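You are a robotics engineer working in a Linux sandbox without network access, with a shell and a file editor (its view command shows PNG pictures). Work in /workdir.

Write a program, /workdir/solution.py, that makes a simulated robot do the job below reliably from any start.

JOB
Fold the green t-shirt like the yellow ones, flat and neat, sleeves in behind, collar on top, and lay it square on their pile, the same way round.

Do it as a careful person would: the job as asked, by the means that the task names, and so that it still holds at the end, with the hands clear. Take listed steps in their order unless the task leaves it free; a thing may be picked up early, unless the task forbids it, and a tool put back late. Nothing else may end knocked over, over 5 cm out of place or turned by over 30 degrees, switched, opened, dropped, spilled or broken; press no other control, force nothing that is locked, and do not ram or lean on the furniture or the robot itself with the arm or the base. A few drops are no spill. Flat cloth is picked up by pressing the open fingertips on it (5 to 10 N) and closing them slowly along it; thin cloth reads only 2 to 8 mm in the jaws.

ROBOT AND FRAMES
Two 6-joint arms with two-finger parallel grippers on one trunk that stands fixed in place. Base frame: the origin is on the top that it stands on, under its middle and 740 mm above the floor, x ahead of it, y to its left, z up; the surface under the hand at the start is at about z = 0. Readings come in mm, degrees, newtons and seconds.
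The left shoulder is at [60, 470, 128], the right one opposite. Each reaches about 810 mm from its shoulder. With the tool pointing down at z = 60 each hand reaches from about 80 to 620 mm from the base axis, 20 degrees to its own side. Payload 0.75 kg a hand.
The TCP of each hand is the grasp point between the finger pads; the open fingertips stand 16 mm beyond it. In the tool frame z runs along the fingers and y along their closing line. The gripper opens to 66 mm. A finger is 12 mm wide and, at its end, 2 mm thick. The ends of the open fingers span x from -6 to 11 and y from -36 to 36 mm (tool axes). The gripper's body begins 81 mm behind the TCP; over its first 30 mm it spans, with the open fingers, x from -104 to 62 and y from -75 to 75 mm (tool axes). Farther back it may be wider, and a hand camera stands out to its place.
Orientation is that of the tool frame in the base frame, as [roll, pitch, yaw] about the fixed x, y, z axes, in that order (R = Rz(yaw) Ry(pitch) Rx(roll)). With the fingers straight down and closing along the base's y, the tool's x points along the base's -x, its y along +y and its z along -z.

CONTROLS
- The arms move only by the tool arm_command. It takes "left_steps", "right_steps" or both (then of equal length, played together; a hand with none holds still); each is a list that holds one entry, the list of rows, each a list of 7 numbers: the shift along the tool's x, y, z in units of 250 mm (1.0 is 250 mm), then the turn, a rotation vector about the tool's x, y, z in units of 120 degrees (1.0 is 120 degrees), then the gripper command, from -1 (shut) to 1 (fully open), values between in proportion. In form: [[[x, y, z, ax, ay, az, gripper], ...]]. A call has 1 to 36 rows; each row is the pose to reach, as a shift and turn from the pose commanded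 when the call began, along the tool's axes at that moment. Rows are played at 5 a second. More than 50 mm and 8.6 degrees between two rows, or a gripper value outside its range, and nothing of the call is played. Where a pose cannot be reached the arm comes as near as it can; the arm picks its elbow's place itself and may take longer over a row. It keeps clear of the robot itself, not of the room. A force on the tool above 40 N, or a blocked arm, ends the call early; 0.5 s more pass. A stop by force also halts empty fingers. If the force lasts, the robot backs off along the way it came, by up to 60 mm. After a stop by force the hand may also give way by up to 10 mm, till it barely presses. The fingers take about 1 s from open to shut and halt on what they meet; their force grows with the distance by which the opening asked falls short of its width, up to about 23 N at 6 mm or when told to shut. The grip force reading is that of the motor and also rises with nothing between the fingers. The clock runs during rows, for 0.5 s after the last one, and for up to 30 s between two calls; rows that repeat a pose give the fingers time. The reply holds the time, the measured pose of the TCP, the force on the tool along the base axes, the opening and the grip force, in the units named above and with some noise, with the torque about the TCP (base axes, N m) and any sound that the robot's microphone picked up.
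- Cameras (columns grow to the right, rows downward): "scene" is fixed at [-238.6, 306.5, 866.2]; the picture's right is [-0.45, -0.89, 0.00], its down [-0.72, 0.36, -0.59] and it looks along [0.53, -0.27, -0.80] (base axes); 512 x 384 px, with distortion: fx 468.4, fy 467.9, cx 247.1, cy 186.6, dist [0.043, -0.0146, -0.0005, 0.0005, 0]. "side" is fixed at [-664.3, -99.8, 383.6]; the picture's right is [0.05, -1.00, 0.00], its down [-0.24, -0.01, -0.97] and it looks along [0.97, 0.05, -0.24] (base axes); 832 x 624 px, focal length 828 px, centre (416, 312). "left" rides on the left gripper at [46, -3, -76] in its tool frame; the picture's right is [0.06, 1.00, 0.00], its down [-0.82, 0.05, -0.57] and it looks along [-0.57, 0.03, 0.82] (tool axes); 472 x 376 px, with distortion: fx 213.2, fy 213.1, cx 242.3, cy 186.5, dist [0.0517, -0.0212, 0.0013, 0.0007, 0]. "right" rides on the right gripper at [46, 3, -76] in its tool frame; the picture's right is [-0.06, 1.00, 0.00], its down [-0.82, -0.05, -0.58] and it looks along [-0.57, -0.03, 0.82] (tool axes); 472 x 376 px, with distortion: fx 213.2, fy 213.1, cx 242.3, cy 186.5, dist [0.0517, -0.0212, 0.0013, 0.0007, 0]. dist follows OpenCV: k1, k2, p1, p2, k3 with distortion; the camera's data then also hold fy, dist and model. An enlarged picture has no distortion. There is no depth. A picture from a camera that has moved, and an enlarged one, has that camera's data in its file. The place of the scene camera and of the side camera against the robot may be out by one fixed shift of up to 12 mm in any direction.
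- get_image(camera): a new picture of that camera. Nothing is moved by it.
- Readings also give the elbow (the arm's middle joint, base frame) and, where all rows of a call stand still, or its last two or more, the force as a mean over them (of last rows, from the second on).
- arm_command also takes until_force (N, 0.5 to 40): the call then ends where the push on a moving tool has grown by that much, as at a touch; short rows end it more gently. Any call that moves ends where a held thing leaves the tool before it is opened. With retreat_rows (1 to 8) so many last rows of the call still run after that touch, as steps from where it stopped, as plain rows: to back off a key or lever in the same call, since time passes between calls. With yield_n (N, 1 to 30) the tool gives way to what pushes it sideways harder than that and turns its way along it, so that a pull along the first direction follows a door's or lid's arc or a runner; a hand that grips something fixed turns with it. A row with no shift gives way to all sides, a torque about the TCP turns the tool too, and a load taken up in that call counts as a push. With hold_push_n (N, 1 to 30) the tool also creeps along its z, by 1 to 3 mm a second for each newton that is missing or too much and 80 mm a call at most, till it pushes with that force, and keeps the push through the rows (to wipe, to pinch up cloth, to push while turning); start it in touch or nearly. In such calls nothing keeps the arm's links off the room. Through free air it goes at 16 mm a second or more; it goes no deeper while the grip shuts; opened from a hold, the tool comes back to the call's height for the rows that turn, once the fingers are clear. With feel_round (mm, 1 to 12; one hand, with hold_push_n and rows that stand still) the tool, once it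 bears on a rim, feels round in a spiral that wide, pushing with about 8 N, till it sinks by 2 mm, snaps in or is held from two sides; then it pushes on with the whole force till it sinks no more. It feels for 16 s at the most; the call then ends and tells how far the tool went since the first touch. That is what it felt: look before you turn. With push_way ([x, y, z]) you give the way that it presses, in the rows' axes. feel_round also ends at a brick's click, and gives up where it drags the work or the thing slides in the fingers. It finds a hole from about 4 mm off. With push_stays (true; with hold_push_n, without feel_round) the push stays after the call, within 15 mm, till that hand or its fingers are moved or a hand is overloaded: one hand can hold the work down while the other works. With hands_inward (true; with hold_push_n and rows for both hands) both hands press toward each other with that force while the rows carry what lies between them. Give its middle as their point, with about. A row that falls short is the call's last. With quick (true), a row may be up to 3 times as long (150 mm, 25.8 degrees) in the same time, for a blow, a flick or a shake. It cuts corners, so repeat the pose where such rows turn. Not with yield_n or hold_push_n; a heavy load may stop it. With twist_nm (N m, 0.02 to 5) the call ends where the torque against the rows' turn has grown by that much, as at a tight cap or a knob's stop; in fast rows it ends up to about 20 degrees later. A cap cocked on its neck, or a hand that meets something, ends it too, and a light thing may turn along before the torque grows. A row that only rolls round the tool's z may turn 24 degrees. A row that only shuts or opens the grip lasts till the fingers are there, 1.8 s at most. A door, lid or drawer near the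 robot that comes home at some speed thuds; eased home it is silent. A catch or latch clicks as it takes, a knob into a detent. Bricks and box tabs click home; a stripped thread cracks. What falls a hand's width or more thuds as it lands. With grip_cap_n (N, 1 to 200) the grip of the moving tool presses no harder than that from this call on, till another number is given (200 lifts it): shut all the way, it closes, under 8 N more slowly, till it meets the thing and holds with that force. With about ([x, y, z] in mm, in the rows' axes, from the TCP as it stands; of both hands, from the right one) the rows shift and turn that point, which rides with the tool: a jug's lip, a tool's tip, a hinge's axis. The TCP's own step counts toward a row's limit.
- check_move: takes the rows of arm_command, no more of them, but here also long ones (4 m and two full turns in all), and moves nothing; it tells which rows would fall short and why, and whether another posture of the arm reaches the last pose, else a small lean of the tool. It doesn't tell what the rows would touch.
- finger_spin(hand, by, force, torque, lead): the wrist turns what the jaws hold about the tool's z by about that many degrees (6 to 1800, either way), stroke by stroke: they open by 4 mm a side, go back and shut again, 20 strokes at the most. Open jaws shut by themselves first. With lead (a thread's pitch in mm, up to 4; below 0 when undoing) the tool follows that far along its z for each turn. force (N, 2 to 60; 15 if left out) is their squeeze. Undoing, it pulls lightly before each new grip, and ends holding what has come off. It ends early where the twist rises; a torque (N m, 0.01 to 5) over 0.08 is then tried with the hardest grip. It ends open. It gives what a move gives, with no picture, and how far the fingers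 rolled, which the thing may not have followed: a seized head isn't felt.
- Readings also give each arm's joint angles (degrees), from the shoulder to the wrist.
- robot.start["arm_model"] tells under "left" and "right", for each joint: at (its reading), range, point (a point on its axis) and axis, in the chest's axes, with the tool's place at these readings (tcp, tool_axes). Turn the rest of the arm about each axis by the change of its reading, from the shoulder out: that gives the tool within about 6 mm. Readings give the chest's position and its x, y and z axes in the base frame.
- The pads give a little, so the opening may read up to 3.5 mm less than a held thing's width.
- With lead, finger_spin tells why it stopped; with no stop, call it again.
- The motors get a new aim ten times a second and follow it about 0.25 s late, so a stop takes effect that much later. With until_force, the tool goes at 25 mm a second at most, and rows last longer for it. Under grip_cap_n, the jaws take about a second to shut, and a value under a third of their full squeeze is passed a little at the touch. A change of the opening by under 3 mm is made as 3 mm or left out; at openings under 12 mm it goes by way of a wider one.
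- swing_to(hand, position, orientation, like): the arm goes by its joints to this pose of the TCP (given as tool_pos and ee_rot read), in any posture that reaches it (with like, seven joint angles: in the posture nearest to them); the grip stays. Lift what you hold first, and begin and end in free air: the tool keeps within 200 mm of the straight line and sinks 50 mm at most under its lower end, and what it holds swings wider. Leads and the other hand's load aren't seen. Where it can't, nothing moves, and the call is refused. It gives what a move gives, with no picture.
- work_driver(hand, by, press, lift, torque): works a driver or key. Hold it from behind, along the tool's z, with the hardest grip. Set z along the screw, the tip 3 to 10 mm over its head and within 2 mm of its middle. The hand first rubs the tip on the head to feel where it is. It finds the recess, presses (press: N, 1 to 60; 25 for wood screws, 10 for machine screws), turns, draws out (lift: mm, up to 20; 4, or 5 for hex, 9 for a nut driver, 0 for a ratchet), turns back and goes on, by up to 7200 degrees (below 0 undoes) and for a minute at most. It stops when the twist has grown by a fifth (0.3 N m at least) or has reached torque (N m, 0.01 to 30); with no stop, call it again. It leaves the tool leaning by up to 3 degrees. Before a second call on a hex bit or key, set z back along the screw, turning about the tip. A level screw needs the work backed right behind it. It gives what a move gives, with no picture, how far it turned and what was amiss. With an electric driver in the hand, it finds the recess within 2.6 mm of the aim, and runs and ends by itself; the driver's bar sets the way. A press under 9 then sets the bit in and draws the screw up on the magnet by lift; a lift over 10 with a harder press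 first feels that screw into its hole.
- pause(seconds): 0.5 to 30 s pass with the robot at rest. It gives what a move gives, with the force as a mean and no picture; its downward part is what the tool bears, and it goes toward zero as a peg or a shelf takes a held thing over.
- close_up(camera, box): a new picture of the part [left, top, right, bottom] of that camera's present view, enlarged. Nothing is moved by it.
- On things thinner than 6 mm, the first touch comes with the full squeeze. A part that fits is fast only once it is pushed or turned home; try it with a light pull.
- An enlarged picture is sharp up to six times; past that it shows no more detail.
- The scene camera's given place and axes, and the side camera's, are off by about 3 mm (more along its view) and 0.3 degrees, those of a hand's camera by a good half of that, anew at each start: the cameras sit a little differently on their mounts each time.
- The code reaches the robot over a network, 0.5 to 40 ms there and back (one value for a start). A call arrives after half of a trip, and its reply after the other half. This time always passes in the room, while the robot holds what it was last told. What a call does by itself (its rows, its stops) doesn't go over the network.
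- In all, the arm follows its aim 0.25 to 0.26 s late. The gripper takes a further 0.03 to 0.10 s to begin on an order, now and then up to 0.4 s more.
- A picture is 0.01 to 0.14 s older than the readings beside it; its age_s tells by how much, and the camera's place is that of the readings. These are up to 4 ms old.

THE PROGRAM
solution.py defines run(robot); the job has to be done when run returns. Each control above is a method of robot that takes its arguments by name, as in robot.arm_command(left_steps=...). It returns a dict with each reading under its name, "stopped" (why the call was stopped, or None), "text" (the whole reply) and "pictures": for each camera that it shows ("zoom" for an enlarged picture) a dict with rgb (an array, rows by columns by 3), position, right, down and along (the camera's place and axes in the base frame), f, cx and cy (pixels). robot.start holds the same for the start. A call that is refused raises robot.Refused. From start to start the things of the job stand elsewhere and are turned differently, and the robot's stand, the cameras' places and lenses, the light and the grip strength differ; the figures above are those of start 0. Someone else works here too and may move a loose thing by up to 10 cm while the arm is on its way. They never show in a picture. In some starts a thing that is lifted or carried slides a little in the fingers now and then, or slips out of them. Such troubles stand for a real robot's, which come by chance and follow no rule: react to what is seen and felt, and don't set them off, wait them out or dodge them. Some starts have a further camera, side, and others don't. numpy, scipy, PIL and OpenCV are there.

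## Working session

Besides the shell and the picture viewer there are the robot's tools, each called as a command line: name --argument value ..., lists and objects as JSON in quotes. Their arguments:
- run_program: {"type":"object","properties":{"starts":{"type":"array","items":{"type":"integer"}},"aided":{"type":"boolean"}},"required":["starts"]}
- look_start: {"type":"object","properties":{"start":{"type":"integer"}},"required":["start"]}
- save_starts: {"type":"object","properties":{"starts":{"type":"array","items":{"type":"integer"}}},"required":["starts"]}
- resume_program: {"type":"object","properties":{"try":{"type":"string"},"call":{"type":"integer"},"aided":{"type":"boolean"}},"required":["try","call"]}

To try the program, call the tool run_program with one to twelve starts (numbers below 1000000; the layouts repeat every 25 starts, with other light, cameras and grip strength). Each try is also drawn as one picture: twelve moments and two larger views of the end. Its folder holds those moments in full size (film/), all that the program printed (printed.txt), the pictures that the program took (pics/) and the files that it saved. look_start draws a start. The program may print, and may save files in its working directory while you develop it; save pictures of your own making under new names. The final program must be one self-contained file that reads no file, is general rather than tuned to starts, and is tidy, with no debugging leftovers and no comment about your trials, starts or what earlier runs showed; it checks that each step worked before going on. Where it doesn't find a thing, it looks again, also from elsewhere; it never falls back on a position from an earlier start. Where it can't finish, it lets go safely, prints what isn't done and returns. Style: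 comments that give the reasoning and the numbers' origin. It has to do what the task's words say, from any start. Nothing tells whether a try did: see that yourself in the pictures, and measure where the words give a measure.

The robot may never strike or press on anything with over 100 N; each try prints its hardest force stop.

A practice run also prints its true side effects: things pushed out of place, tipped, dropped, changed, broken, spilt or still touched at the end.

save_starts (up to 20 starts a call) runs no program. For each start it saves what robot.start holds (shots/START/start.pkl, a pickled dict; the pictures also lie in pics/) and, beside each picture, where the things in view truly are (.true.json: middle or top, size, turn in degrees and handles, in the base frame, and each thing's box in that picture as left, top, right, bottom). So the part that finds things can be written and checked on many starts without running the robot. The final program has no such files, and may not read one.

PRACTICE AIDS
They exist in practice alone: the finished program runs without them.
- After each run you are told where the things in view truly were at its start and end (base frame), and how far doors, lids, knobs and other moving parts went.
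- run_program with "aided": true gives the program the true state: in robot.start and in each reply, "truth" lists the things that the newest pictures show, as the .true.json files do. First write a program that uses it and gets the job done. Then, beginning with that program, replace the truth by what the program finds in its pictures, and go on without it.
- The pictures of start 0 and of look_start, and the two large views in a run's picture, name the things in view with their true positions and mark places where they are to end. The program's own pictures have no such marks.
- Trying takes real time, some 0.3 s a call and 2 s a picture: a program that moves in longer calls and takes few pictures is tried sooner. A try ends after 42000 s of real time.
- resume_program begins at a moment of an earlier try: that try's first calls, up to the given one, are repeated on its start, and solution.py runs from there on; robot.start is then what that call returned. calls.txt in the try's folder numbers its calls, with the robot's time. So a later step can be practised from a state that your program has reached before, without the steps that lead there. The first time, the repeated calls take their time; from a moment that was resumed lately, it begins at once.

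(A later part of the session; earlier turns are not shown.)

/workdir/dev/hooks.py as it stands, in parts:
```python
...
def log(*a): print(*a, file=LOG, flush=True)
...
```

View /workdir/view/t.jpg

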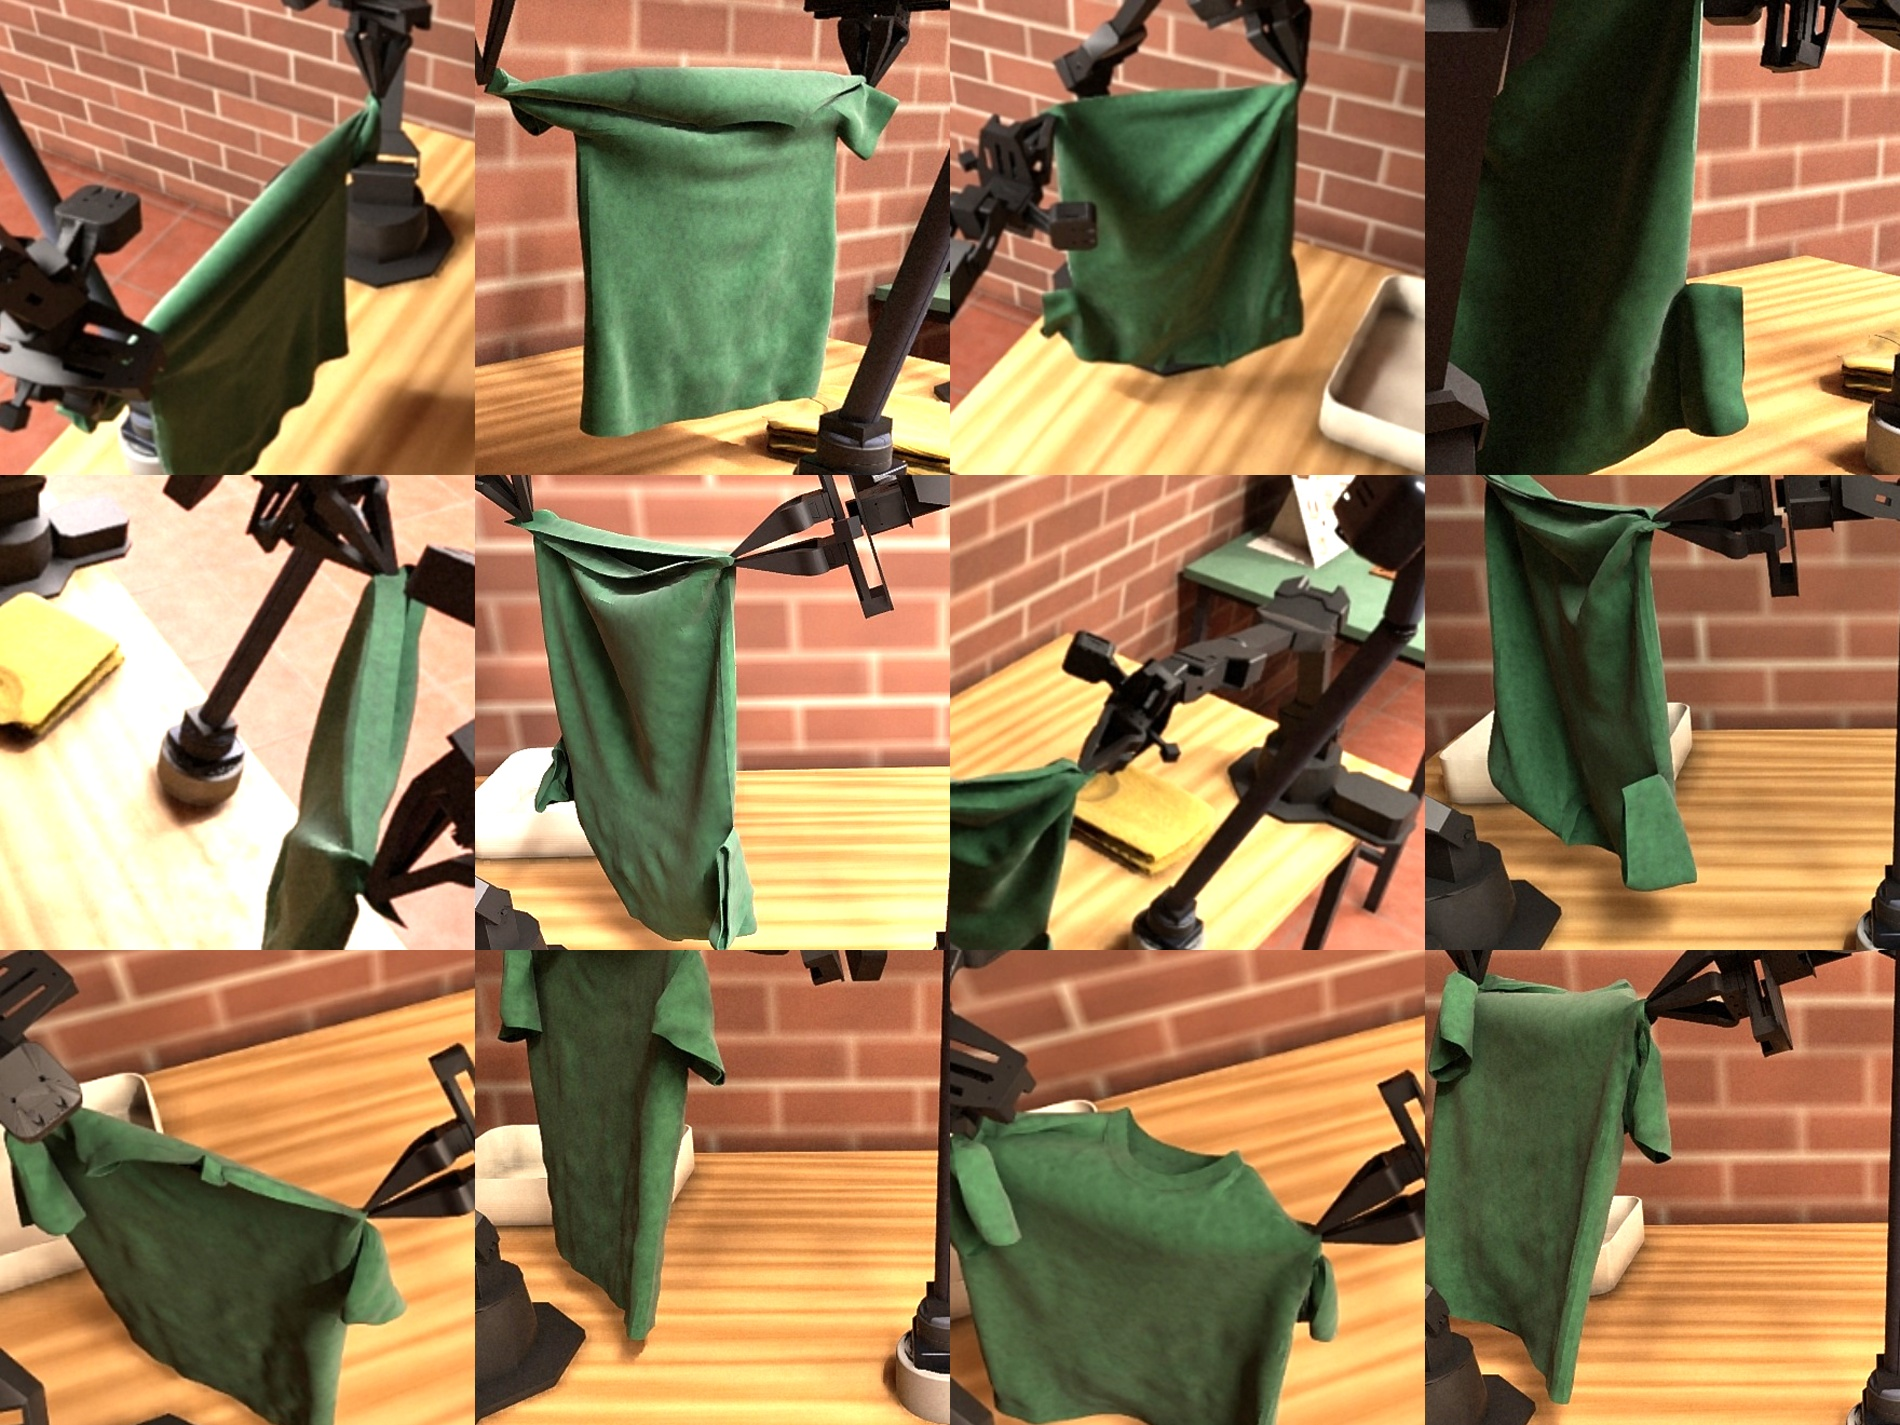

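```bash
cd /workdir; sed -n '/> trail/,/let_go/p' runs/013_start300/log.txt | head -90 | cut -c1-230
```

```text
    > trail (left) t=58 real=505
      > guide ({left:[-62. 177. 130.]},{left:[170. 177. 330.]},{left:[352.  -2. 545.]}) t=58 real=506
        #43 t=63.8 rows 22 real 420 l [338.   9. 558.] w 2.1 g 26.1 Fz -0 
        SNAP 5 trail corners [[288, 20, 207], [366, -48, 47], [365, 32, 65], [353, -13, 551]] neck [327, -10, 286] open 0.13 top 558.0
        POSES {left:P([352.  -2. 545.],y-98,l[ 39. -64.]),right:P([ 380. -300.  330.],y90,l[0. 0.])} TIPS [347.  -2. 546.] [ 379. -303.  333.]
      > guide ({left:[104. 246. 260.]}) t=64 real=934
        #46 t=67.9 rows 17 real 219 l [108. 242. 276.] w 2.1 g 25.8 Fz 4 
        SNAP 6 trail corners [[169, 155, 3], [334, -25, 2], [321, 63, 1], [107, 232, 256]] neck [174, 176, 29] open 0.33 top 269.0
        POSES {left:P([104. 246. 260.],y-119,l[  3. -15.]),right:P([ 380. -300.  330.],y90,l[0. 0.])} TIPS [106. 244. 258.] [ 379. -303.  333.]
    < trail Lie([338.  12.],135.0,m0.0)
    #51 t=69.7 rows 5 real 62 r [ 384. -248.  362.] w 66.1 g 0.1 Fz 7 
    > pinch ({right:fn}) t=70 real=1232
      #53 t=72.5 rows 10 real 113 r [342. -18. 152.] w 66.1 g 0.0 Fz -3 
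      > nip ({right:P([341. -20.   0.],y129,l[-0.  0.])},6.0) t=72 real=1347
        #55 t=74.5 rows 4 real 69 r [344. -17.  42.] w 31.5 g 0.0 Fz 2 
        #56 t=76.1 rows 3 real 55 r [343. -21.  26.] w 28.7 g 0.0 Fz 3 
        #57 t=78.9 rows 6 real 76 r [340. -27.  40.] w 0.0 g 18.7 Fz -4 
        SNAP 7 nip corners [[169, 155, 2], [333, -23, 2], [321, 63, 1], [106, 233, 255]] neck [174, 176, 29] open 0.34 top 268.0
        POSES {left:P([104. 246. 260.],y-119,l[  3. -15.]),right:P([340. -23.  42.],y129,l[0. 0.])} TIPS [104. 245. 257.] [338. -27.  23.]
      > release (right) t=79 real=1551
        #60 t=80.7 rows 4 real 53 r [343. -22.  79.] w 30.1 g 0.0 Fz -4 
        SNAP 8 release corners [[169, 155, 2], [333, -23, 2], [321, 63, 1], [106, 233, 255]] neck [174, 176, 29] open 0.34 top 268.0
        POSES {left:P([104. 246. 260.],y-119,l[  3. -15.]),right:P([343. -20.  82.],y129,l[0. 0.])} TIPS [104. 245. 257.] [341. -21.  61.]
      #63 t=83.4 rows 10 real 71 r [ 383. -299.  334.] w 65.8 g 0.0 Fz -5 
      #66 t=85.0 rows 5 real 41 r [ 384. -248.  362.] w 65.8 g 0.0 Fz 6 
      #68 t=88.1 rows 10 real 77 r [342. -17. 153.] w 65.8 g 0.1 Fz -4 
      > nip ({right:P([342. -19.   0.],y123,l[-0.  0.])},8.0) t=88 real=1807
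        #70 t=90.0 rows 4 real 39 r [344. -17.  44.] w 30.1 g 0.0 Fz 3 
        #71 t=91.1 rows 3 real 24 r [345. -20.  26.] w 30.1 g 0.1 Fz 3 
        #72 t=93.8 rows 6 real 60 r [342. -25.  41.] w 0.0 g 20.0 Fz -4 
        SNAP 9 nip corners [[169, 155, 2], [334, -22, 2], [321, 64, 1], [106, 233, 255]] neck [174, 176, 29] open 0.33 top 269.0
        POSES {left:P([104. 246. 260.],y-119,l[  3. -15.]),right:P([342. -22.  41.],y123,l[0. 0.])} TIPS [105. 246. 257.] [340. -24.  23.]
      > release (right) t=94 real=1935
        #75 t=95.9 rows 5 real 40 r [344. -23.  78.] w 30.1 g 0.1 Fz -4 
        SNAP 10 release corners [[169, 155, 2], [334, -22, 2], [321, 64, 1], [106, 233, 255]] neck [174, 176, 29] open 0.33 top 269.0
        POSES {left:P([104. 246. 260.],y-119,l[  3. -15.]),right:P([345. -20.  81.],y123,l[0. 0.])} TIPS [105. 246. 257.] [342. -23.  61.]
      #78 t=98.6 rows 10 real 51 r [ 382. -300.  338.] w 66.1 g 0.1 Fz -4 
      #81 t=100.2 rows 5 real 31 r [ 384. -249.  362.] w 66.1 g 0.1 Fz 6 
      #83 t=103.1 rows 10 real 62 r [344. -18. 152.] w 66.1 g 0.0 Fz -4 
      > nip ({right:P([343. -15.   0.],y130,l[-0.  0.])},10.0) t=103 real=2130
        #85 t=104.9 rows 4 real 47 r [348. -14.  45.] w 31.5 g 0.0 Fz 3 
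        #86 t=106.6 rows 3 real 44 r [344. -15.  25.] w 28.3 g 0.0 Fz 2 
        #87 t=113.1 rows 6 real 141 r [341. -21.  36.] w 0.0 g 0.1 Fz -4 
        SNAP 11 nip corners [[169, 155, 2], [336, -19, 2], [321, 66, 1], [106, 234, 256]] neck [173, 176, 29] open 0.33 top 269.0
        POSES {left:P([104. 246. 260.],y-119,l[  3. -15.]),right:P([341. -17.  38.],y130,l[0. 0.])} TIPS [105. 246. 258.] [339. -21.  18.]
      > release (right) t=113 real=2367
        #90 t=115.2 rows 5 real 37 r [344. -16.  77.] w 30.1 g 0.0 Fz -4 
        SNAP 12 release corners [[169, 155, 2], [336, -19, 2], [321, 66, 1], [106, 234, 256]] neck [173, 176, 29] open 0.33 top 269.0
        POSES {left:P([104. 246. 260.],y-119,l[  3. -15.]),right:P([343. -12.  78.],y130,l[0. 0.])} TIPS [105. 246. 258.] [342. -15.  60.]
      #93 t=117.8 rows 10 real 47 r [ 383. -301.  336.] w 66.1 g 0.0 Fz -5 
      #96 t=119.5 rows 5 real 26 r [ 385. -249.  362.] w 66.1 g 0.0 Fz 7 
      SETBACK the cloth could not be pinched
> let_go () t=120 real=2487
    > trail (left) t=163 real=3090
      > guide ({left:[343. -17. 130.]},{left:[343. -17. 330.]},{left:[352.  -2. 545.]}) t=163 real=3091
        #144 t=167.7 rows 17 real 95 l [338.  15. 561.] w 3.5 g 26.0 Fz -10 
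        SNAP 23 trail corners [[404, -15, 289], [352, 5, 546], [400, 21, 212], [272, 4, 68]] neck [390, 34, 112] open 0.14 top 565.0
        POSES {left:P([352.  -2. 545.],y-55,l[ 39. -64.]),right:P([ 380. -240.  350.],y90,l[ 0. 22.])} TIPS [346.   4. 550.] [ 383. -243.  348.]
      > guide ({left:[104. 246. 260.]}) t=168 real=3189
        #147 t=171.8 rows 17 real 93 l [107. 244. 277.] w 3.1 g 25.4 Fz 4 
        SNAP 24 trail corners [[186, 184, 39], [106, 252, 252], [235, 182, 17], [203, 74, 1]] neck [284, 139, 11] open 0.24 top 271.0
        POSES {left:P([104. 246. 260.],y-75,l[  3. -15.]),right:P([ 380. -240.  350.],y90,l[ 0. 22.])} TIPS [105. 246. 259.] [ 383. -243.  349.]
    < trail Lie([338.  12.],135.0,m0.0)
    #150 t=173.5 rows 5 real 34 r [ 378. -304.  353.] w 66.1 g 0.1 Fz -2 
    #153 t=175.2 rows 5 real 39 r [ 382. -247.  368.] w 66.1 g 0.1 Fz 4 
    > pinch ({right:fn}) t=175 real=3366
      #155 t=178.4 rows 12 real 83 r [273.  91. 157.] w 66.1 g 0.2 Fz -3 
      > nip ({right:P([242. 123.   0.],y131,l[-13.  15.])},6.0) t=178 real=3452
        #157 t=180.1 rows 4 real 41 r [251. 122.  49.] w 30.1 g 0.0 Fz 3 
        #158 t=181.2 rows 3 real 29 r [250. 119.  26.] w 30.1 g 0.2 Fz 9 
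        #159 t=183.8 rows 6 real 76 r [246. 116.  52.] w 3.1 g 17.9 Fz -3 
        SNAP 25 nip corners [[184, 180, 39], [105, 253, 251], [224, 172, 33], [204, 74, 1]] neck [273, 132, 15] open 0.23 top 270.0
        POSES {left:P([104. 246. 260.],y-75,l[  3. -15.]),right:P([240. 121.  41.],y131,l[-13.  15.])} TIPS [104. 247. 257.] [239. 120.  33.]
    > guide ({left:[104. 246.  60.]}) t=184 real=3603
      #162 t=185.7 rows 6 real 46 l [108. 240.  83.] w 3.1 g 25.0 Fz 3 
      SNAP 27 take_far_corners corners [[155, 178, 46], [109, 247, 59], [223, 174, 35], [204, 74, 1]] neck [273, 132, 17] open 0.28 top 80.0
      POSES {left:P([104. 246.  60.],y-75,l[  3. -15.]),right:P([240. 121.  41.],y131,l[-13.  15.])} TIPS [108. 242.  65.] [239. 121.  37.]
    > release (left) t=186 real=3653
      #165 t=187.7 rows 5 real 45 l [102. 257. 111.] w 30.1 g 0.0 Fz -4 
      SNAP 28 release corners [[154, 177, 46], [108, 261, 27], [223, 174, 35], [204, 74, 1]] neck [273, 132, 17] open 0.28 top 70.0
      POSES {left:P([ 99. 257. 100.],y-75,l[  3. -15.]),right:P([240. 121.  41.],y131,l[-13.  15.])} TIPS [100. 259.  93.] [239. 122.  38.]
    #168 t=190.4 rows 10 real 51 l [381. 302. 350.] w 66.1 g 0.0 Fz -7 
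    > trail (right) t=190 real=3754
      > guide ({right:[240. 121. 130.]},{right:[240. 121. 330.]},{right:[360.  10. 545.]}) t=190 real=3754
        #169 t=194.1 rows 15 real 90 r [353.  -7. 549.] w 3.1 g 18.7 Fz -8 
        SNAP 29 trail corners [[351, 43, 112], [342, 77, 157], [312, 0, 364], [384, 7, 265]] neck [382, -2, 523] open 0.1 top 551.0
        POSES {left:P([380. 300. 330.],y-90,l[0. 0.]),right:P([360.  10. 545.],y116,l[40. 64.])} TIPS [376. 304. 334.] [359.   9. 544.]
      > guide ({right:[ 360. -340.  260.]}) t=194 real=3849
        #172 t=198.3 rows 17 real 99 r [ 357. -340.  275.] w 3.1 g 18.3 Fz 3 
        SNAP 30 trail corners [[326, -109, 2], [327, -126, 6], [311, -327, 72], [363, -294, 1]] neck [362, -361, 223] open 0.21 top 273.0
```

```bash
cd /workdir; cat tools/nips.py; cat /tmp/spans.py; sed -n '/> lay_by/,/let_go/p' runs/013_start313/log.txt | head -60 | cut -c1-250
```

```text
import sys,glob,re
run=sys.argv[1]
for d in sorted(glob.glob(f'/workdir/runs/{run}_start*')):
    L=open(d+'/log.txt').read().split('\n'); out=[]; stage=''
    for i,l in enumerate(L):
        if '> nip' in l:
            calls=[]
            for m in L[i+1:i+9]:
                if m.strip().startswith('#'): calls.append(m)
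                elif 'SNAP' in m or '> ' in m: break
            if len(calls)<4: continue
            t=[float(re.search(r't=([\d.]+)',c).group(1)) for c in calls]
            g=lambda c:re.findall(r'([lr]) \[([^\]]*)\] w ([\d.]+) g ([\d.]+) Fz (-?\d+)',c)
            for a,b,c in zip(g(calls[-3]),g(calls[-2]),g(calls[-1])):
                out.append(f"{b[0]}{'*' if t[-2]-t[-3]>3.5 else ''}F{a[4]}:{b[2]}/{float(b[3]):.0f}>{c[2]}/{float(c[3]):.0f}")
    print(d[-3:],L[0][8:11],' '.join(out))
import re,glob,numpy as np
num=lambda s:np.array([float(x) for x in re.findall(r'-?\d+\.?\d*',s)])
for d in sorted(glob.glob('/workdir/runs/013_start*')):
    txt=open(d+'/log.txt').read()
    for part in re.split(r'> (?=lay_by|lay_diagonal)',txt)[1:]:
        head=part.split('\n')[0]; part=part.split('> find_ends')[0]
        if 'lay_by' not in head: continue
        out=[d[-3:],re.search(r'\),\[ *(\d+\. \d+)',head).group(1)]
        for m in re.finditer(r'SNAP (\d+) (\w+) .*neck (\[.*?\]).*\n *POSES (.*) TIPS (\[.*?\]) (\[.*?\])',part):
            if m.group(2)=='release': continue
            P=[num(x) for x in re.findall(r'P\((\[.*?\])',m.group(4))]; l,r=num(m.group(5)),num(m.group(6)); n=num(m.group(3))
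            out.append(f'{m.group(1)}{m.group(2)[:4]} cmd {np.linalg.norm(P[0]-P[1]):.0f} act {np.linalg.norm(l-r):.0f}'+(f' neck dz {n[2]-(l[2]+r[2])/2:.0f} zL-zR {l[2]-r[2]:.0f}' if m.group(2)=='carry' else ''))
        w=re.findall(r' w ([\d.]+) g',part.split('> lay (')[-1])[:2]; print(*out,w,sep=' | ')
  > lay_by (Lie([156.  49.],35.6,m1.3),[ 14. 142.],-45) t=212 real=4467
    > pinch ({left:fn,right:fn}) t=212 real=4467
      #181 t=216.4 rows 14 real 12 l [ 94. 174. 149.] w 65.9 g 0.1 Fz 5 r [254. -55. 149.] w 65.9 g 0.1 Fz -1 
      > nip ({left:P([ 88. 175.   0.],y-9,l[ 0. -0.]),right:P([250. -55.   0.],y81,l[0. 0.])},6.0) t=216 real=4482
        #184 t=218.7 rows 4 real 6 l [ 94. 173.  35.] w 31.3 g 0.1 Fz 3 r [254. -48.  43.] w 32.1 g 0.0 Fz 3 
        #185 t=220.3 rows 3 real 32 l [ 92. 175.  17.] w 28.3 g 0.0 Fz 6 r [252. -50.  23.] w 29.2 g 0.0 Fz 3 
        #186 t=223.1 rows 6 real 67 l [ 92. 181.  41.] w 3.4 g 16.4 Fz -5 r [250. -58.  43.] w 0.0 g 14.4 Fz -4 
        SNAP 34 nip corners [[62, 186, 31], [235, -72, 11], [518, 20, 3], [282, 424, 13]] neck [329, 175, 10] open 0.69 top 42.0
        POSES {left:P([ 84. 178.  35.],y-9,l[0. 0.]),right:P([248. -58.  41.],y81,l[0. 0.])} TIPS [ 87. 180.  25.] [247. -62.  28.]
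      > release (right) t=223 real=4592
        #189 t=224.9 rows 4 real 38 r [252. -52.  83.] w 30.0 g 0.1 Fz -4 
        SNAP 35 release corners [[62, 185, 32], [235, -72, 11], [518, 20, 3], [282, 424, 13]] neck [329, 175, 10] open 0.69 top 42.0
        POSES {left:P([ 84. 178.  35.],y-9,l[0. 0.]),right:P([249. -54.  81.],y81,l[0. 0.])} TIPS [ 87. 180.  26.] [248. -56.  68.]
      #192 t=227.6 rows 10 real 58 r [ 382. -302.  347.] w 65.9 g 0.0 Fz -7 
      #195 t=229.2 rows 5 real 31 r [ 387. -248.  360.] w 65.9 g 0.1 Fz 6 
      #197 t=232.2 rows 10 real 57 r [239. -47. 150.] w 65.9 g 0.2 Fz -2 
      > nip ({right:P([238. -48.   0.],y76,l[0. 0.])},8.0) t=232 real=4787
        #199 t=234.1 rows 4 real 32 r [240. -40.  41.] w 31.3 g 0.0 Fz 2 
        #200 t=235.8 rows 3 real 32 r [239. -43.  20.] w 28.3 g 0.0 Fz 2 
        #201 t=242.4 rows 6 real 129 r [237. -49.  39.] w 0.0 g 0.0 Fz -4 
        SNAP 36 nip corners [[62, 183, 35], [236, -77, 8], [517, 20, 3], [282, 424, 13]] neck [328, 174, 9] open 0.69 top 43.0
        POSES {left:P([ 84. 178.  35.],y-9,l[0. 0.]),right:P([237. -50.  37.],y76,l[0. 0.])} TIPS [ 87. 177.  29.] [235. -54.  24.]
      > release (right) t=242 real=4985
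        #204 t=244.4 rows 5 real 38 r [241. -45.  78.] w 30.0 g 0.0 Fz -4 
        SNAP 37 release corners [[62, 183, 35], [236, -77, 8], [517, 20, 3], [282, 424, 13]] neck [328, 174, 9] open 0.69 top 43.0
        POSES {left:P([ 84. 178.  35.],y-9,l[0. 0.]),right:P([239. -47.  77.],y76,l[0. 0.])} TIPS [ 87. 177.  30.] [238. -50.  62.]
      #207 t=247.1 rows 10 real 47 r [ 386. -306.  348.] w 65.5 g 0.0 Fz -8 
      #210 t=248.7 rows 5 real 26 r [ 390. -248.  357.] w 65.5 g 0.0 Fz 6 
      #212 t=251.5 rows 10 real 62 r [241. -51. 149.] w 65.5 g 0.0 Fz -2 
      > nip ({right:P([238. -50.   0.],y75,l[0. 0.])},10.0) t=252 real=5170
        #214 t=253.6 rows 4 real 72 r [241. -42.  40.] w 29.6 g 0.0 Fz 1 
        #215 t=254.7 rows 3 real 42 r [239. -45.  23.] w 29.6 g 0.0 Fz 3 
        #216 t=257.5 rows 6 real 82 r [237. -53.  39.] w 0.0 g 17.7 Fz -4 
        SNAP 38 nip corners [[62, 182, 36], [237, -77, 8], [517, 20, 3], [282, 424, 13]] neck [328, 174, 9] open 0.69 top 44.0
        POSES {left:P([ 84. 178.  35.],y-9,l[0. 0.]),right:P([235. -53.  37.],y75,l[0. 0.])} TIPS [ 87. 177.  31.] [235. -58.  24.]
      > release (right) t=258 real=5370
        #219 t=259.4 rows 4 real 48 r [238. -48.  78.] w 30.0 g 0.1 Fz -4 
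        SNAP 39 release corners [[62, 182, 36], [237, -77, 8], [517, 20, 3], [282, 424, 13]] neck [328, 174, 10] open 0.69 top 44.0
        POSES {left:P([ 84. 178.  35.],y-9,l[0. 0.]),right:P([236. -48.  77.],y75,l[0. 0.])} TIPS [ 87. 177.  31.] [235. -52.  63.]
      #222 t=262.1 rows 10 real 67 r [ 384. -304.  350.] w 65.9 g 0.1 Fz -8 
      #225 t=263.7 rows 5 real 38 r [ 389. -248.  359.] w 65.9 g 0.1 Fz 5 
      SETBACK the cloth could not be pinched
> let_go () t=264 real=5534
  > lay_by (Lie([151.  54.],33.7,m2.0),[ 14. 142.],-45) t=270 real=5575
    > pinch ({left:fn,right:fn}) t=270 real=5575
      #237 t=274.6 rows 13 real 9 l [ 92. 179. 150.] w 65.9 g 0.3 Fz 4 r [246. -51. 150.] w 65.9 g 0.1 Fz -2 
      > nip ({left:P([ 88. 178.   0.],y-11,l[ 0. -0.]),right:P([240. -50.   0.],y79,l[0. 0.])},6.0) t=275 real=5587
        #240 t=276.7 rows 4 real 4 l [ 95. 176.  36.] w 31.3 g 0.1 Fz 3 r [244. -44.  42.] w 32.1 g 0.1 Fz 3 
        #241 t=278.4 rows 3 real 17 l [ 91. 179.  17.] w 29.8 g 0.0 Fz 4 r [241. -44.  22.] w 29.2 g 0.1 Fz 2 
        #242 t=281.2 rows 6 real 42 l [ 92. 186.  42.] w 4.0 g 16.5 Fz -5 r [239. -51.  43.] w 0.0 g 21.9 Fz -4 
        SNAP 43 nip corners [[56, 189, 33], [225, -66, 7], [512, 18, 3], [274, 421, 13]] neck [324, 173, 9] open 0.67 top 46.0
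        POSES {left:P([ 84. 180.  35.],y-11,l[0. 0.]),right:P([237. -51.  41.],y79,l[0. 0.])} TIPS [ 87. 186.  26.] [236. -56.  28.]
      > release (right) t=281 real=5654
        #245 t=283.0 rows 4 real 48 r [241. -46.  82.] w 30.0 g 0.2 Fz -4 
        SNAP 44 release corners [[57, 189, 33], [225, -66, 7], [512, 18, 3], [274, 421, 13]] neck [324, 173, 9] open 0.67 top 47.0
        POSES {left:P([ 84. 180.  35.],y-11,l[0. 0.]),right:P([238. -47.  81.],y79,l[0. 0.])} TIPS [ 87. 185.  27.] [239. -51.  66.]
      #248 t=285.7 rows 10 real 64 r [ 381. -304.  348.] w 65.9 g 0.0 Fz -8 
      #251 t=287.3 rows 5 real 36 r [ 386. -249.  359.] w 65.9 g 0.1 Fz 6 
      #253 t=290.2 rows 10 real 61 r [230. -40. 147.] w 65.9 g 0.1 Fz -2 
      > nip ({right:P([228. -40.   0.],y74,l[0. 0.])},8.0) t=290 real=5878
```

```bash
cd /workdir; cat > tools/nips.py <<'E'
"""nips.py RUN: for each nip, tip height at hover and at touch (calibrated), time, width afterwards"""
import sys,glob,re,numpy as np
num=lambda s:np.array([float(x) for x in re.findall(r'-?\d+\.?\d*',s)])
for d in sorted(glob.glob(f'/workdir/runs/{sys.argv[1]}_start*')):
    L=open(d+'/log.txt').read().split('\n'); out=[]
    for i,l in enumerate(L):
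        if '> nip' in l:
            calls=[];tips=None
            for m in L[i+1:i+9]:
                if m.strip().startswith('#'): calls.append(m)
                elif 'TIPS' in m: tips=num(m.split('TIPS')[1]).reshape(2,3); break
            if len(calls)<3 or tips is None: continue
            t=[float(re.search(r't=([\d.]+)',c).group(1)) for c in calls]
            g=lambda c:re.findall(r'([lr]) \[([^\]]*)\] w ([\d.]+) g ([\d.]+) Fz (-?\d+)',c)
            for a,b,c in zip(g(calls[0]),g(calls[1]),g(calls[-1])):
                off=num(c[1])[2]-tips[int(a[0]=='r')][2]
                out.append(f"{a[0]}{'*' if t[-1]-t[1]>4 else ''}{num(a[1])[2]-off:.0f}>{num(b[1])[2]-off:.0f}F{b[4]}:{c[2]}")
    print(d[-3:],' '.join(out))
E
python3 tools/nips.py 013
```

```text
300 l17>3F14:3.1 r25>9F3:0.0 r26>8F3:0.0 r*27>7F2:0.0 l4>1F14:0.0 l16>2F7:3.5 r30>7F9:3.1 l27>10F2:2.4 r25>5F8:3.1 l20>2F12:0.0 l20>3F6:0.0 l18>1F12:2.4
301 l17>7F16:2.8 r15>3F11:2.0 l22>3F2:3.2 r18>3F13:2.2 l18>6F5:5.0 r9>3F10:2.8 l21>4F5:3.5 r17>2F10:2.0 l21>3F4:3.8 r15>4F15:2.2 l23>4F4:2.5 r17>3F8:3.0 l16>7F6:2.5 r16>2F8:4.5 l7>3F3:3.5 r18>3F7:3.8 l12>2F5:3.5 r18>3F14:4.5 l8>3F4:3.2
302 l17>3F11:3.0 r26>7F4:2.3 l21>3F16:3.5 r23>6F10:2.3 l17>10F15:4.6 r26>9F5:3.7 l17>8F14:3.5 l23>8F31:3.5 r25>7F3:3.0 l18>4F10:3.0 r21>7F12:2.1 l20>4F12:2.1 r20>8F13:2.8 l21>5F12:2.8 r8>6F10:3.0 l21>6F24:3.9 r27>7F5:0.0 r26>9F2:2.1
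303 l*16>3F14:1.8 r*17>1F6:3.6 l*18>7F14:4.6 l*19>4F10:4.0 r*23>3F4:2.9 l21>4F8:3.8 r17>1F6:3.4
304 l18>3F9:1.8 r14>5F15:2.3 l15>0F2:3.1 l22>4F5:2.6 r18>4F14:2.1 l19>2F2:2.3 r9>4F12:3.9 l17>3F11:2.9 r4>3F7:3.1 l7>2F4:3.6 r21>4F6:3.4 l22>6F3:2.3 r18>4F16:2.6 l22>5F6:4.2 r16>4F14:2.6 l23>7F9:3.9 r11>3F9:2.6 l9>0F10:2.9
310 l18>4F12:2.9 r16>5F14:3.6
313 l18>2F5:3.1 r*26>7F2:0.0 r26>7F2:0.0 r27>8F2:0.0 l19>2F5:4.0 r24>11F5:1.9 l22>2F11:2.9 l19>1F6:3.4 r28>8F3:0.0 r*26>5F2:0.0 r25>8F3:0.0 l20>1F4:4.0 r27>7F2:0.0 r24>6F4:0.0 r*25>7F3:0.0
314 l18>5F18:2.0 r16>4F15:2.4 l21>3F9:3.1 r11>2F8:2.2 l17>3F14:2.6 r11>4F12:3.9 l23>4F8:2.6 r15>3F16:3.3 l20>2F10:2.8 r11>7F10:2.8 l19>3F10:2.1 r12>5F10:3.3 l21>4F12:2.8 r8>3F15:3.9 l19>3F7:2.8 r15>6F9:2.8 l22>4F8:2.8 r15>3F15:3.0 l20>3F10:2.4 r13>3F14:3.4 l16>7F18:2.6 r14>7F10:4.4
317 l17>4F19:2.7 r16>-1F8:3.8 l20>2F9:2.5 r19>1F3:2.1 l21>4F10:3.9 r13>6F10:2.4
319 l20>5F13:1.8 r14>4F8:3.0 l21>5F8:3.0 l19>4F13:2.4 r4>4F13:1.8 l4>4F15:3.3 r15>0F8:3.0 l21>6F12:1.5 r16>2F11:2.1 l18>5F13:4.2 r14>6F8:3.3 l15>3F11:2.4 r12>2F8:3.3 l19>5F11:3.0 r4>4F13:2.1 l12>8F16:3.9 r4>3F7:2.1 l19>4F20:2.7 r17>3F10:3.0
322 l18>1F13:3.0 r*26>7F2:0.0 r*26>7F4:0.0 r*26>8F3:0.0 l13>7F18:4.3 l17>4F10:4.0
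323 l18>7F15:2.0 r18>6F15:2.4 l21>6F14:2.7 r17>5F16:2.0 l20>8F16:3.7 r16>5F8:2.4 l15>7F12:2.0 r15>5F16:2.4 l21>4F16:2.4 r13>7F15:4.4 l20>11F18:3.1 r14>8F13:3.7 l22>8F16:2.7 r30>4F7:2.0 l21>3F6:2.0 r23>8F10:3.4 l22>7F8:2.7 r28>9F3:2.0 l21>4F7:2.0 r22>8F10:2.4 l23>6F9:3.1 r25>8F2:3.4
```

```bash
cd /workdir; sed -n '/> lay_by/,/let_go/p' runs/013_start310/log.txt | head -12 | cut -c1-250; grep -n -B1 -A6 'short\|reach' runs/013_start310/calls.txt | cut -c1-400 | head -30; echo; sed -n '/take_corner () t=211/,/let_go/p' runs/013_start303/log.txt | head -20 | cut -c1-250; echo;  sed -n '/take_corner () t=247/,/let_go/p' runs/013_start300/log.txt | grep -v 'SNAP\|POSES' | tail -12 | cut -c1-250; echo; sed -n '/lay_by.*t=280/,/let_go/p' runs/013_start323/log.txt | cut -c1-250
```

```text
  > lay_by (Lie([532. 215.],174.2,m1.8),[381. 115.],0) t=94 real=1901
    > pinch ({left:fn,right:fn}) t=94 real=1901
      #76 t=99.6 rows 14 real 11 l [158. 357. 143.] w 65.9 g 0.2 Fz 3 r [110. 118. 134.] w 65.9 g 0.0 Fz -4 
      > nip ({left:P([170. 365.   0.],y-5,l[ 0. -0.]),right:P([142. 138.   0.],y25,l[18.  8.])},6.0) t=100 real=1916
        #79 t=102.0 rows 4 real 6 l [162. 356.  85.] w 31.0 g 0.0 Fz 2 r [141. 131.  59.] w 29.9 g 0.0 Fz -2 
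        SETBACK a hand fell short of its aim
> let_go () t=102 real=1922
  > lay_by (Lie([532. 214.],174.1,m1.7),[381. 115.],0) t=108 real=1945
    > pinch ({left:fn,right:fn}) t=108 real=1945
      #89 t=112.7 rows 14 real 13 l [160. 364. 141.] w 65.9 g 0.1 Fz 2 r [108. 113. 143.] w 65.5 g 0.0 Fz -5 
      > nip ({left:P([170. 365.   0.],y-5,l[ 0. -0.]),right:P([142. 138.   0.],y25,l[18.  8.])},6.0) t=113 real=1962
        #92 t=115.0 rows 4 real 5 l [164. 363.  93.] w 30.6 g 0.0 Fz 4 r [142. 129.  70.] w 29.5 g 0.1 Fz 0 

  > take_corner () t=211 real=4543
    #167 t=214.4 rows 8 real 7 l [388.  65. 237.] w 66.0 g 0.0 Fz -7 
    #169 t=216.4 rows 5 real 5 r [ 374. -311.  347.] w 66.0 g 0.0 Fz 2 
    > pinch ({left:fn}) t=216 real=4558
      #170 t=221.2 rows 18 real 12 l [502. 241. 145.] w 66.0 g 0.1 Fz 3 
      > nip ({left:P([518. 274.   0.],y-112,l[4. 9.])},6.0) t=221 real=4572
        SETBACK the way of a hand is not free
> let_go () t=221 real=4572

        #251 t=276.1 rows 6 real 44 l [107. 300.  46.] w 0.0 g 20.3 Fz -5 
      > release (left) t=276 real=5149
        #254 t=278.0 rows 4 real 35 l [107. 296.  85.] w 30.1 g 0.1 Fz -5 
      #257 t=280.9 rows 11 real 11 l [380. 300. 349.] w 66.1 g 0.0 Fz -7 r [ 378. -304.  354.] w 65.5 g 0.0 Fz 2 
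      #261 t=282.6 rows 5 real 4 l [386. 245. 362.] w 66.1 g 0.1 Fz 5 r [ 383. -249.  364.] w 65.5 g 0.0 Fz 7 
      #264 t=285.6 rows 10 real 9 l [116. 300. 146.] w 66.1 g 0.0 Fz 2 
      > nip ({left:P([109. 306.   0.],y-57,l[ 0. -0.])},10.0) t=286 real=5220
        #266 t=287.5 rows 4 real 15 l [114. 298.  35.] w 30.1 g 0.0 Fz 4 
        #267 t=288.6 rows 3 real 37 l [113. 298.  18.] w 29.7 g 0.1 Fz 12 
        #268 t=290.2 rows 6 real 58 l [113. 292.  19.] w 2.4 g 25.7 Fz 6 stopped in row 2 (left hand): the force on the tool passed its limit at 40 N (the readings are from after the stop); the commanded pose is now the measured one
        SETBACK stopped in row 2 (left hand): the force on the tool passed its limit at 40 N (the readings are from after the stop); the commanded pose is now the measured one
> let_go () t=290 real=5335

  > lay_by (Lie([460. -50.],135.2,m3.3),[369. 142.],0) t=280 real=5017
    > pinch ({left:fn,right:fn}) t=280 real=5017
      #236 t=284.6 rows 14 real 8 l [284. 270. 140.] w 66.0 g 0.0 Fz 1 r [103. 108. 134.] w 64.3 g 0.1 Fz -3 
      > nip ({left:P([292. 278.   0.],y-48,l[ 13. -15.]),right:P([ 90. 112.   0.],y132,l[-0.  0.])},6.0) t=285 real=5028
        #239 t=286.8 rows 5 real 14 l [300. 272.  84.] w 38.4 g 0.0 Fz -3 r [ 94. 112.  55.] w 29.6 g 0.1 Fz -2 stopped in row 5 (left hand): the force on the tool passed its limit at 49 N (the readings are from after the stop); the commanded pose is
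        SETBACK stopped in row 5 (left hand): the force on the tool passed its limit at 49 N (the readings are from after the stop); the commanded pose is now the measured one
> let_go () t=287 real=5042
```

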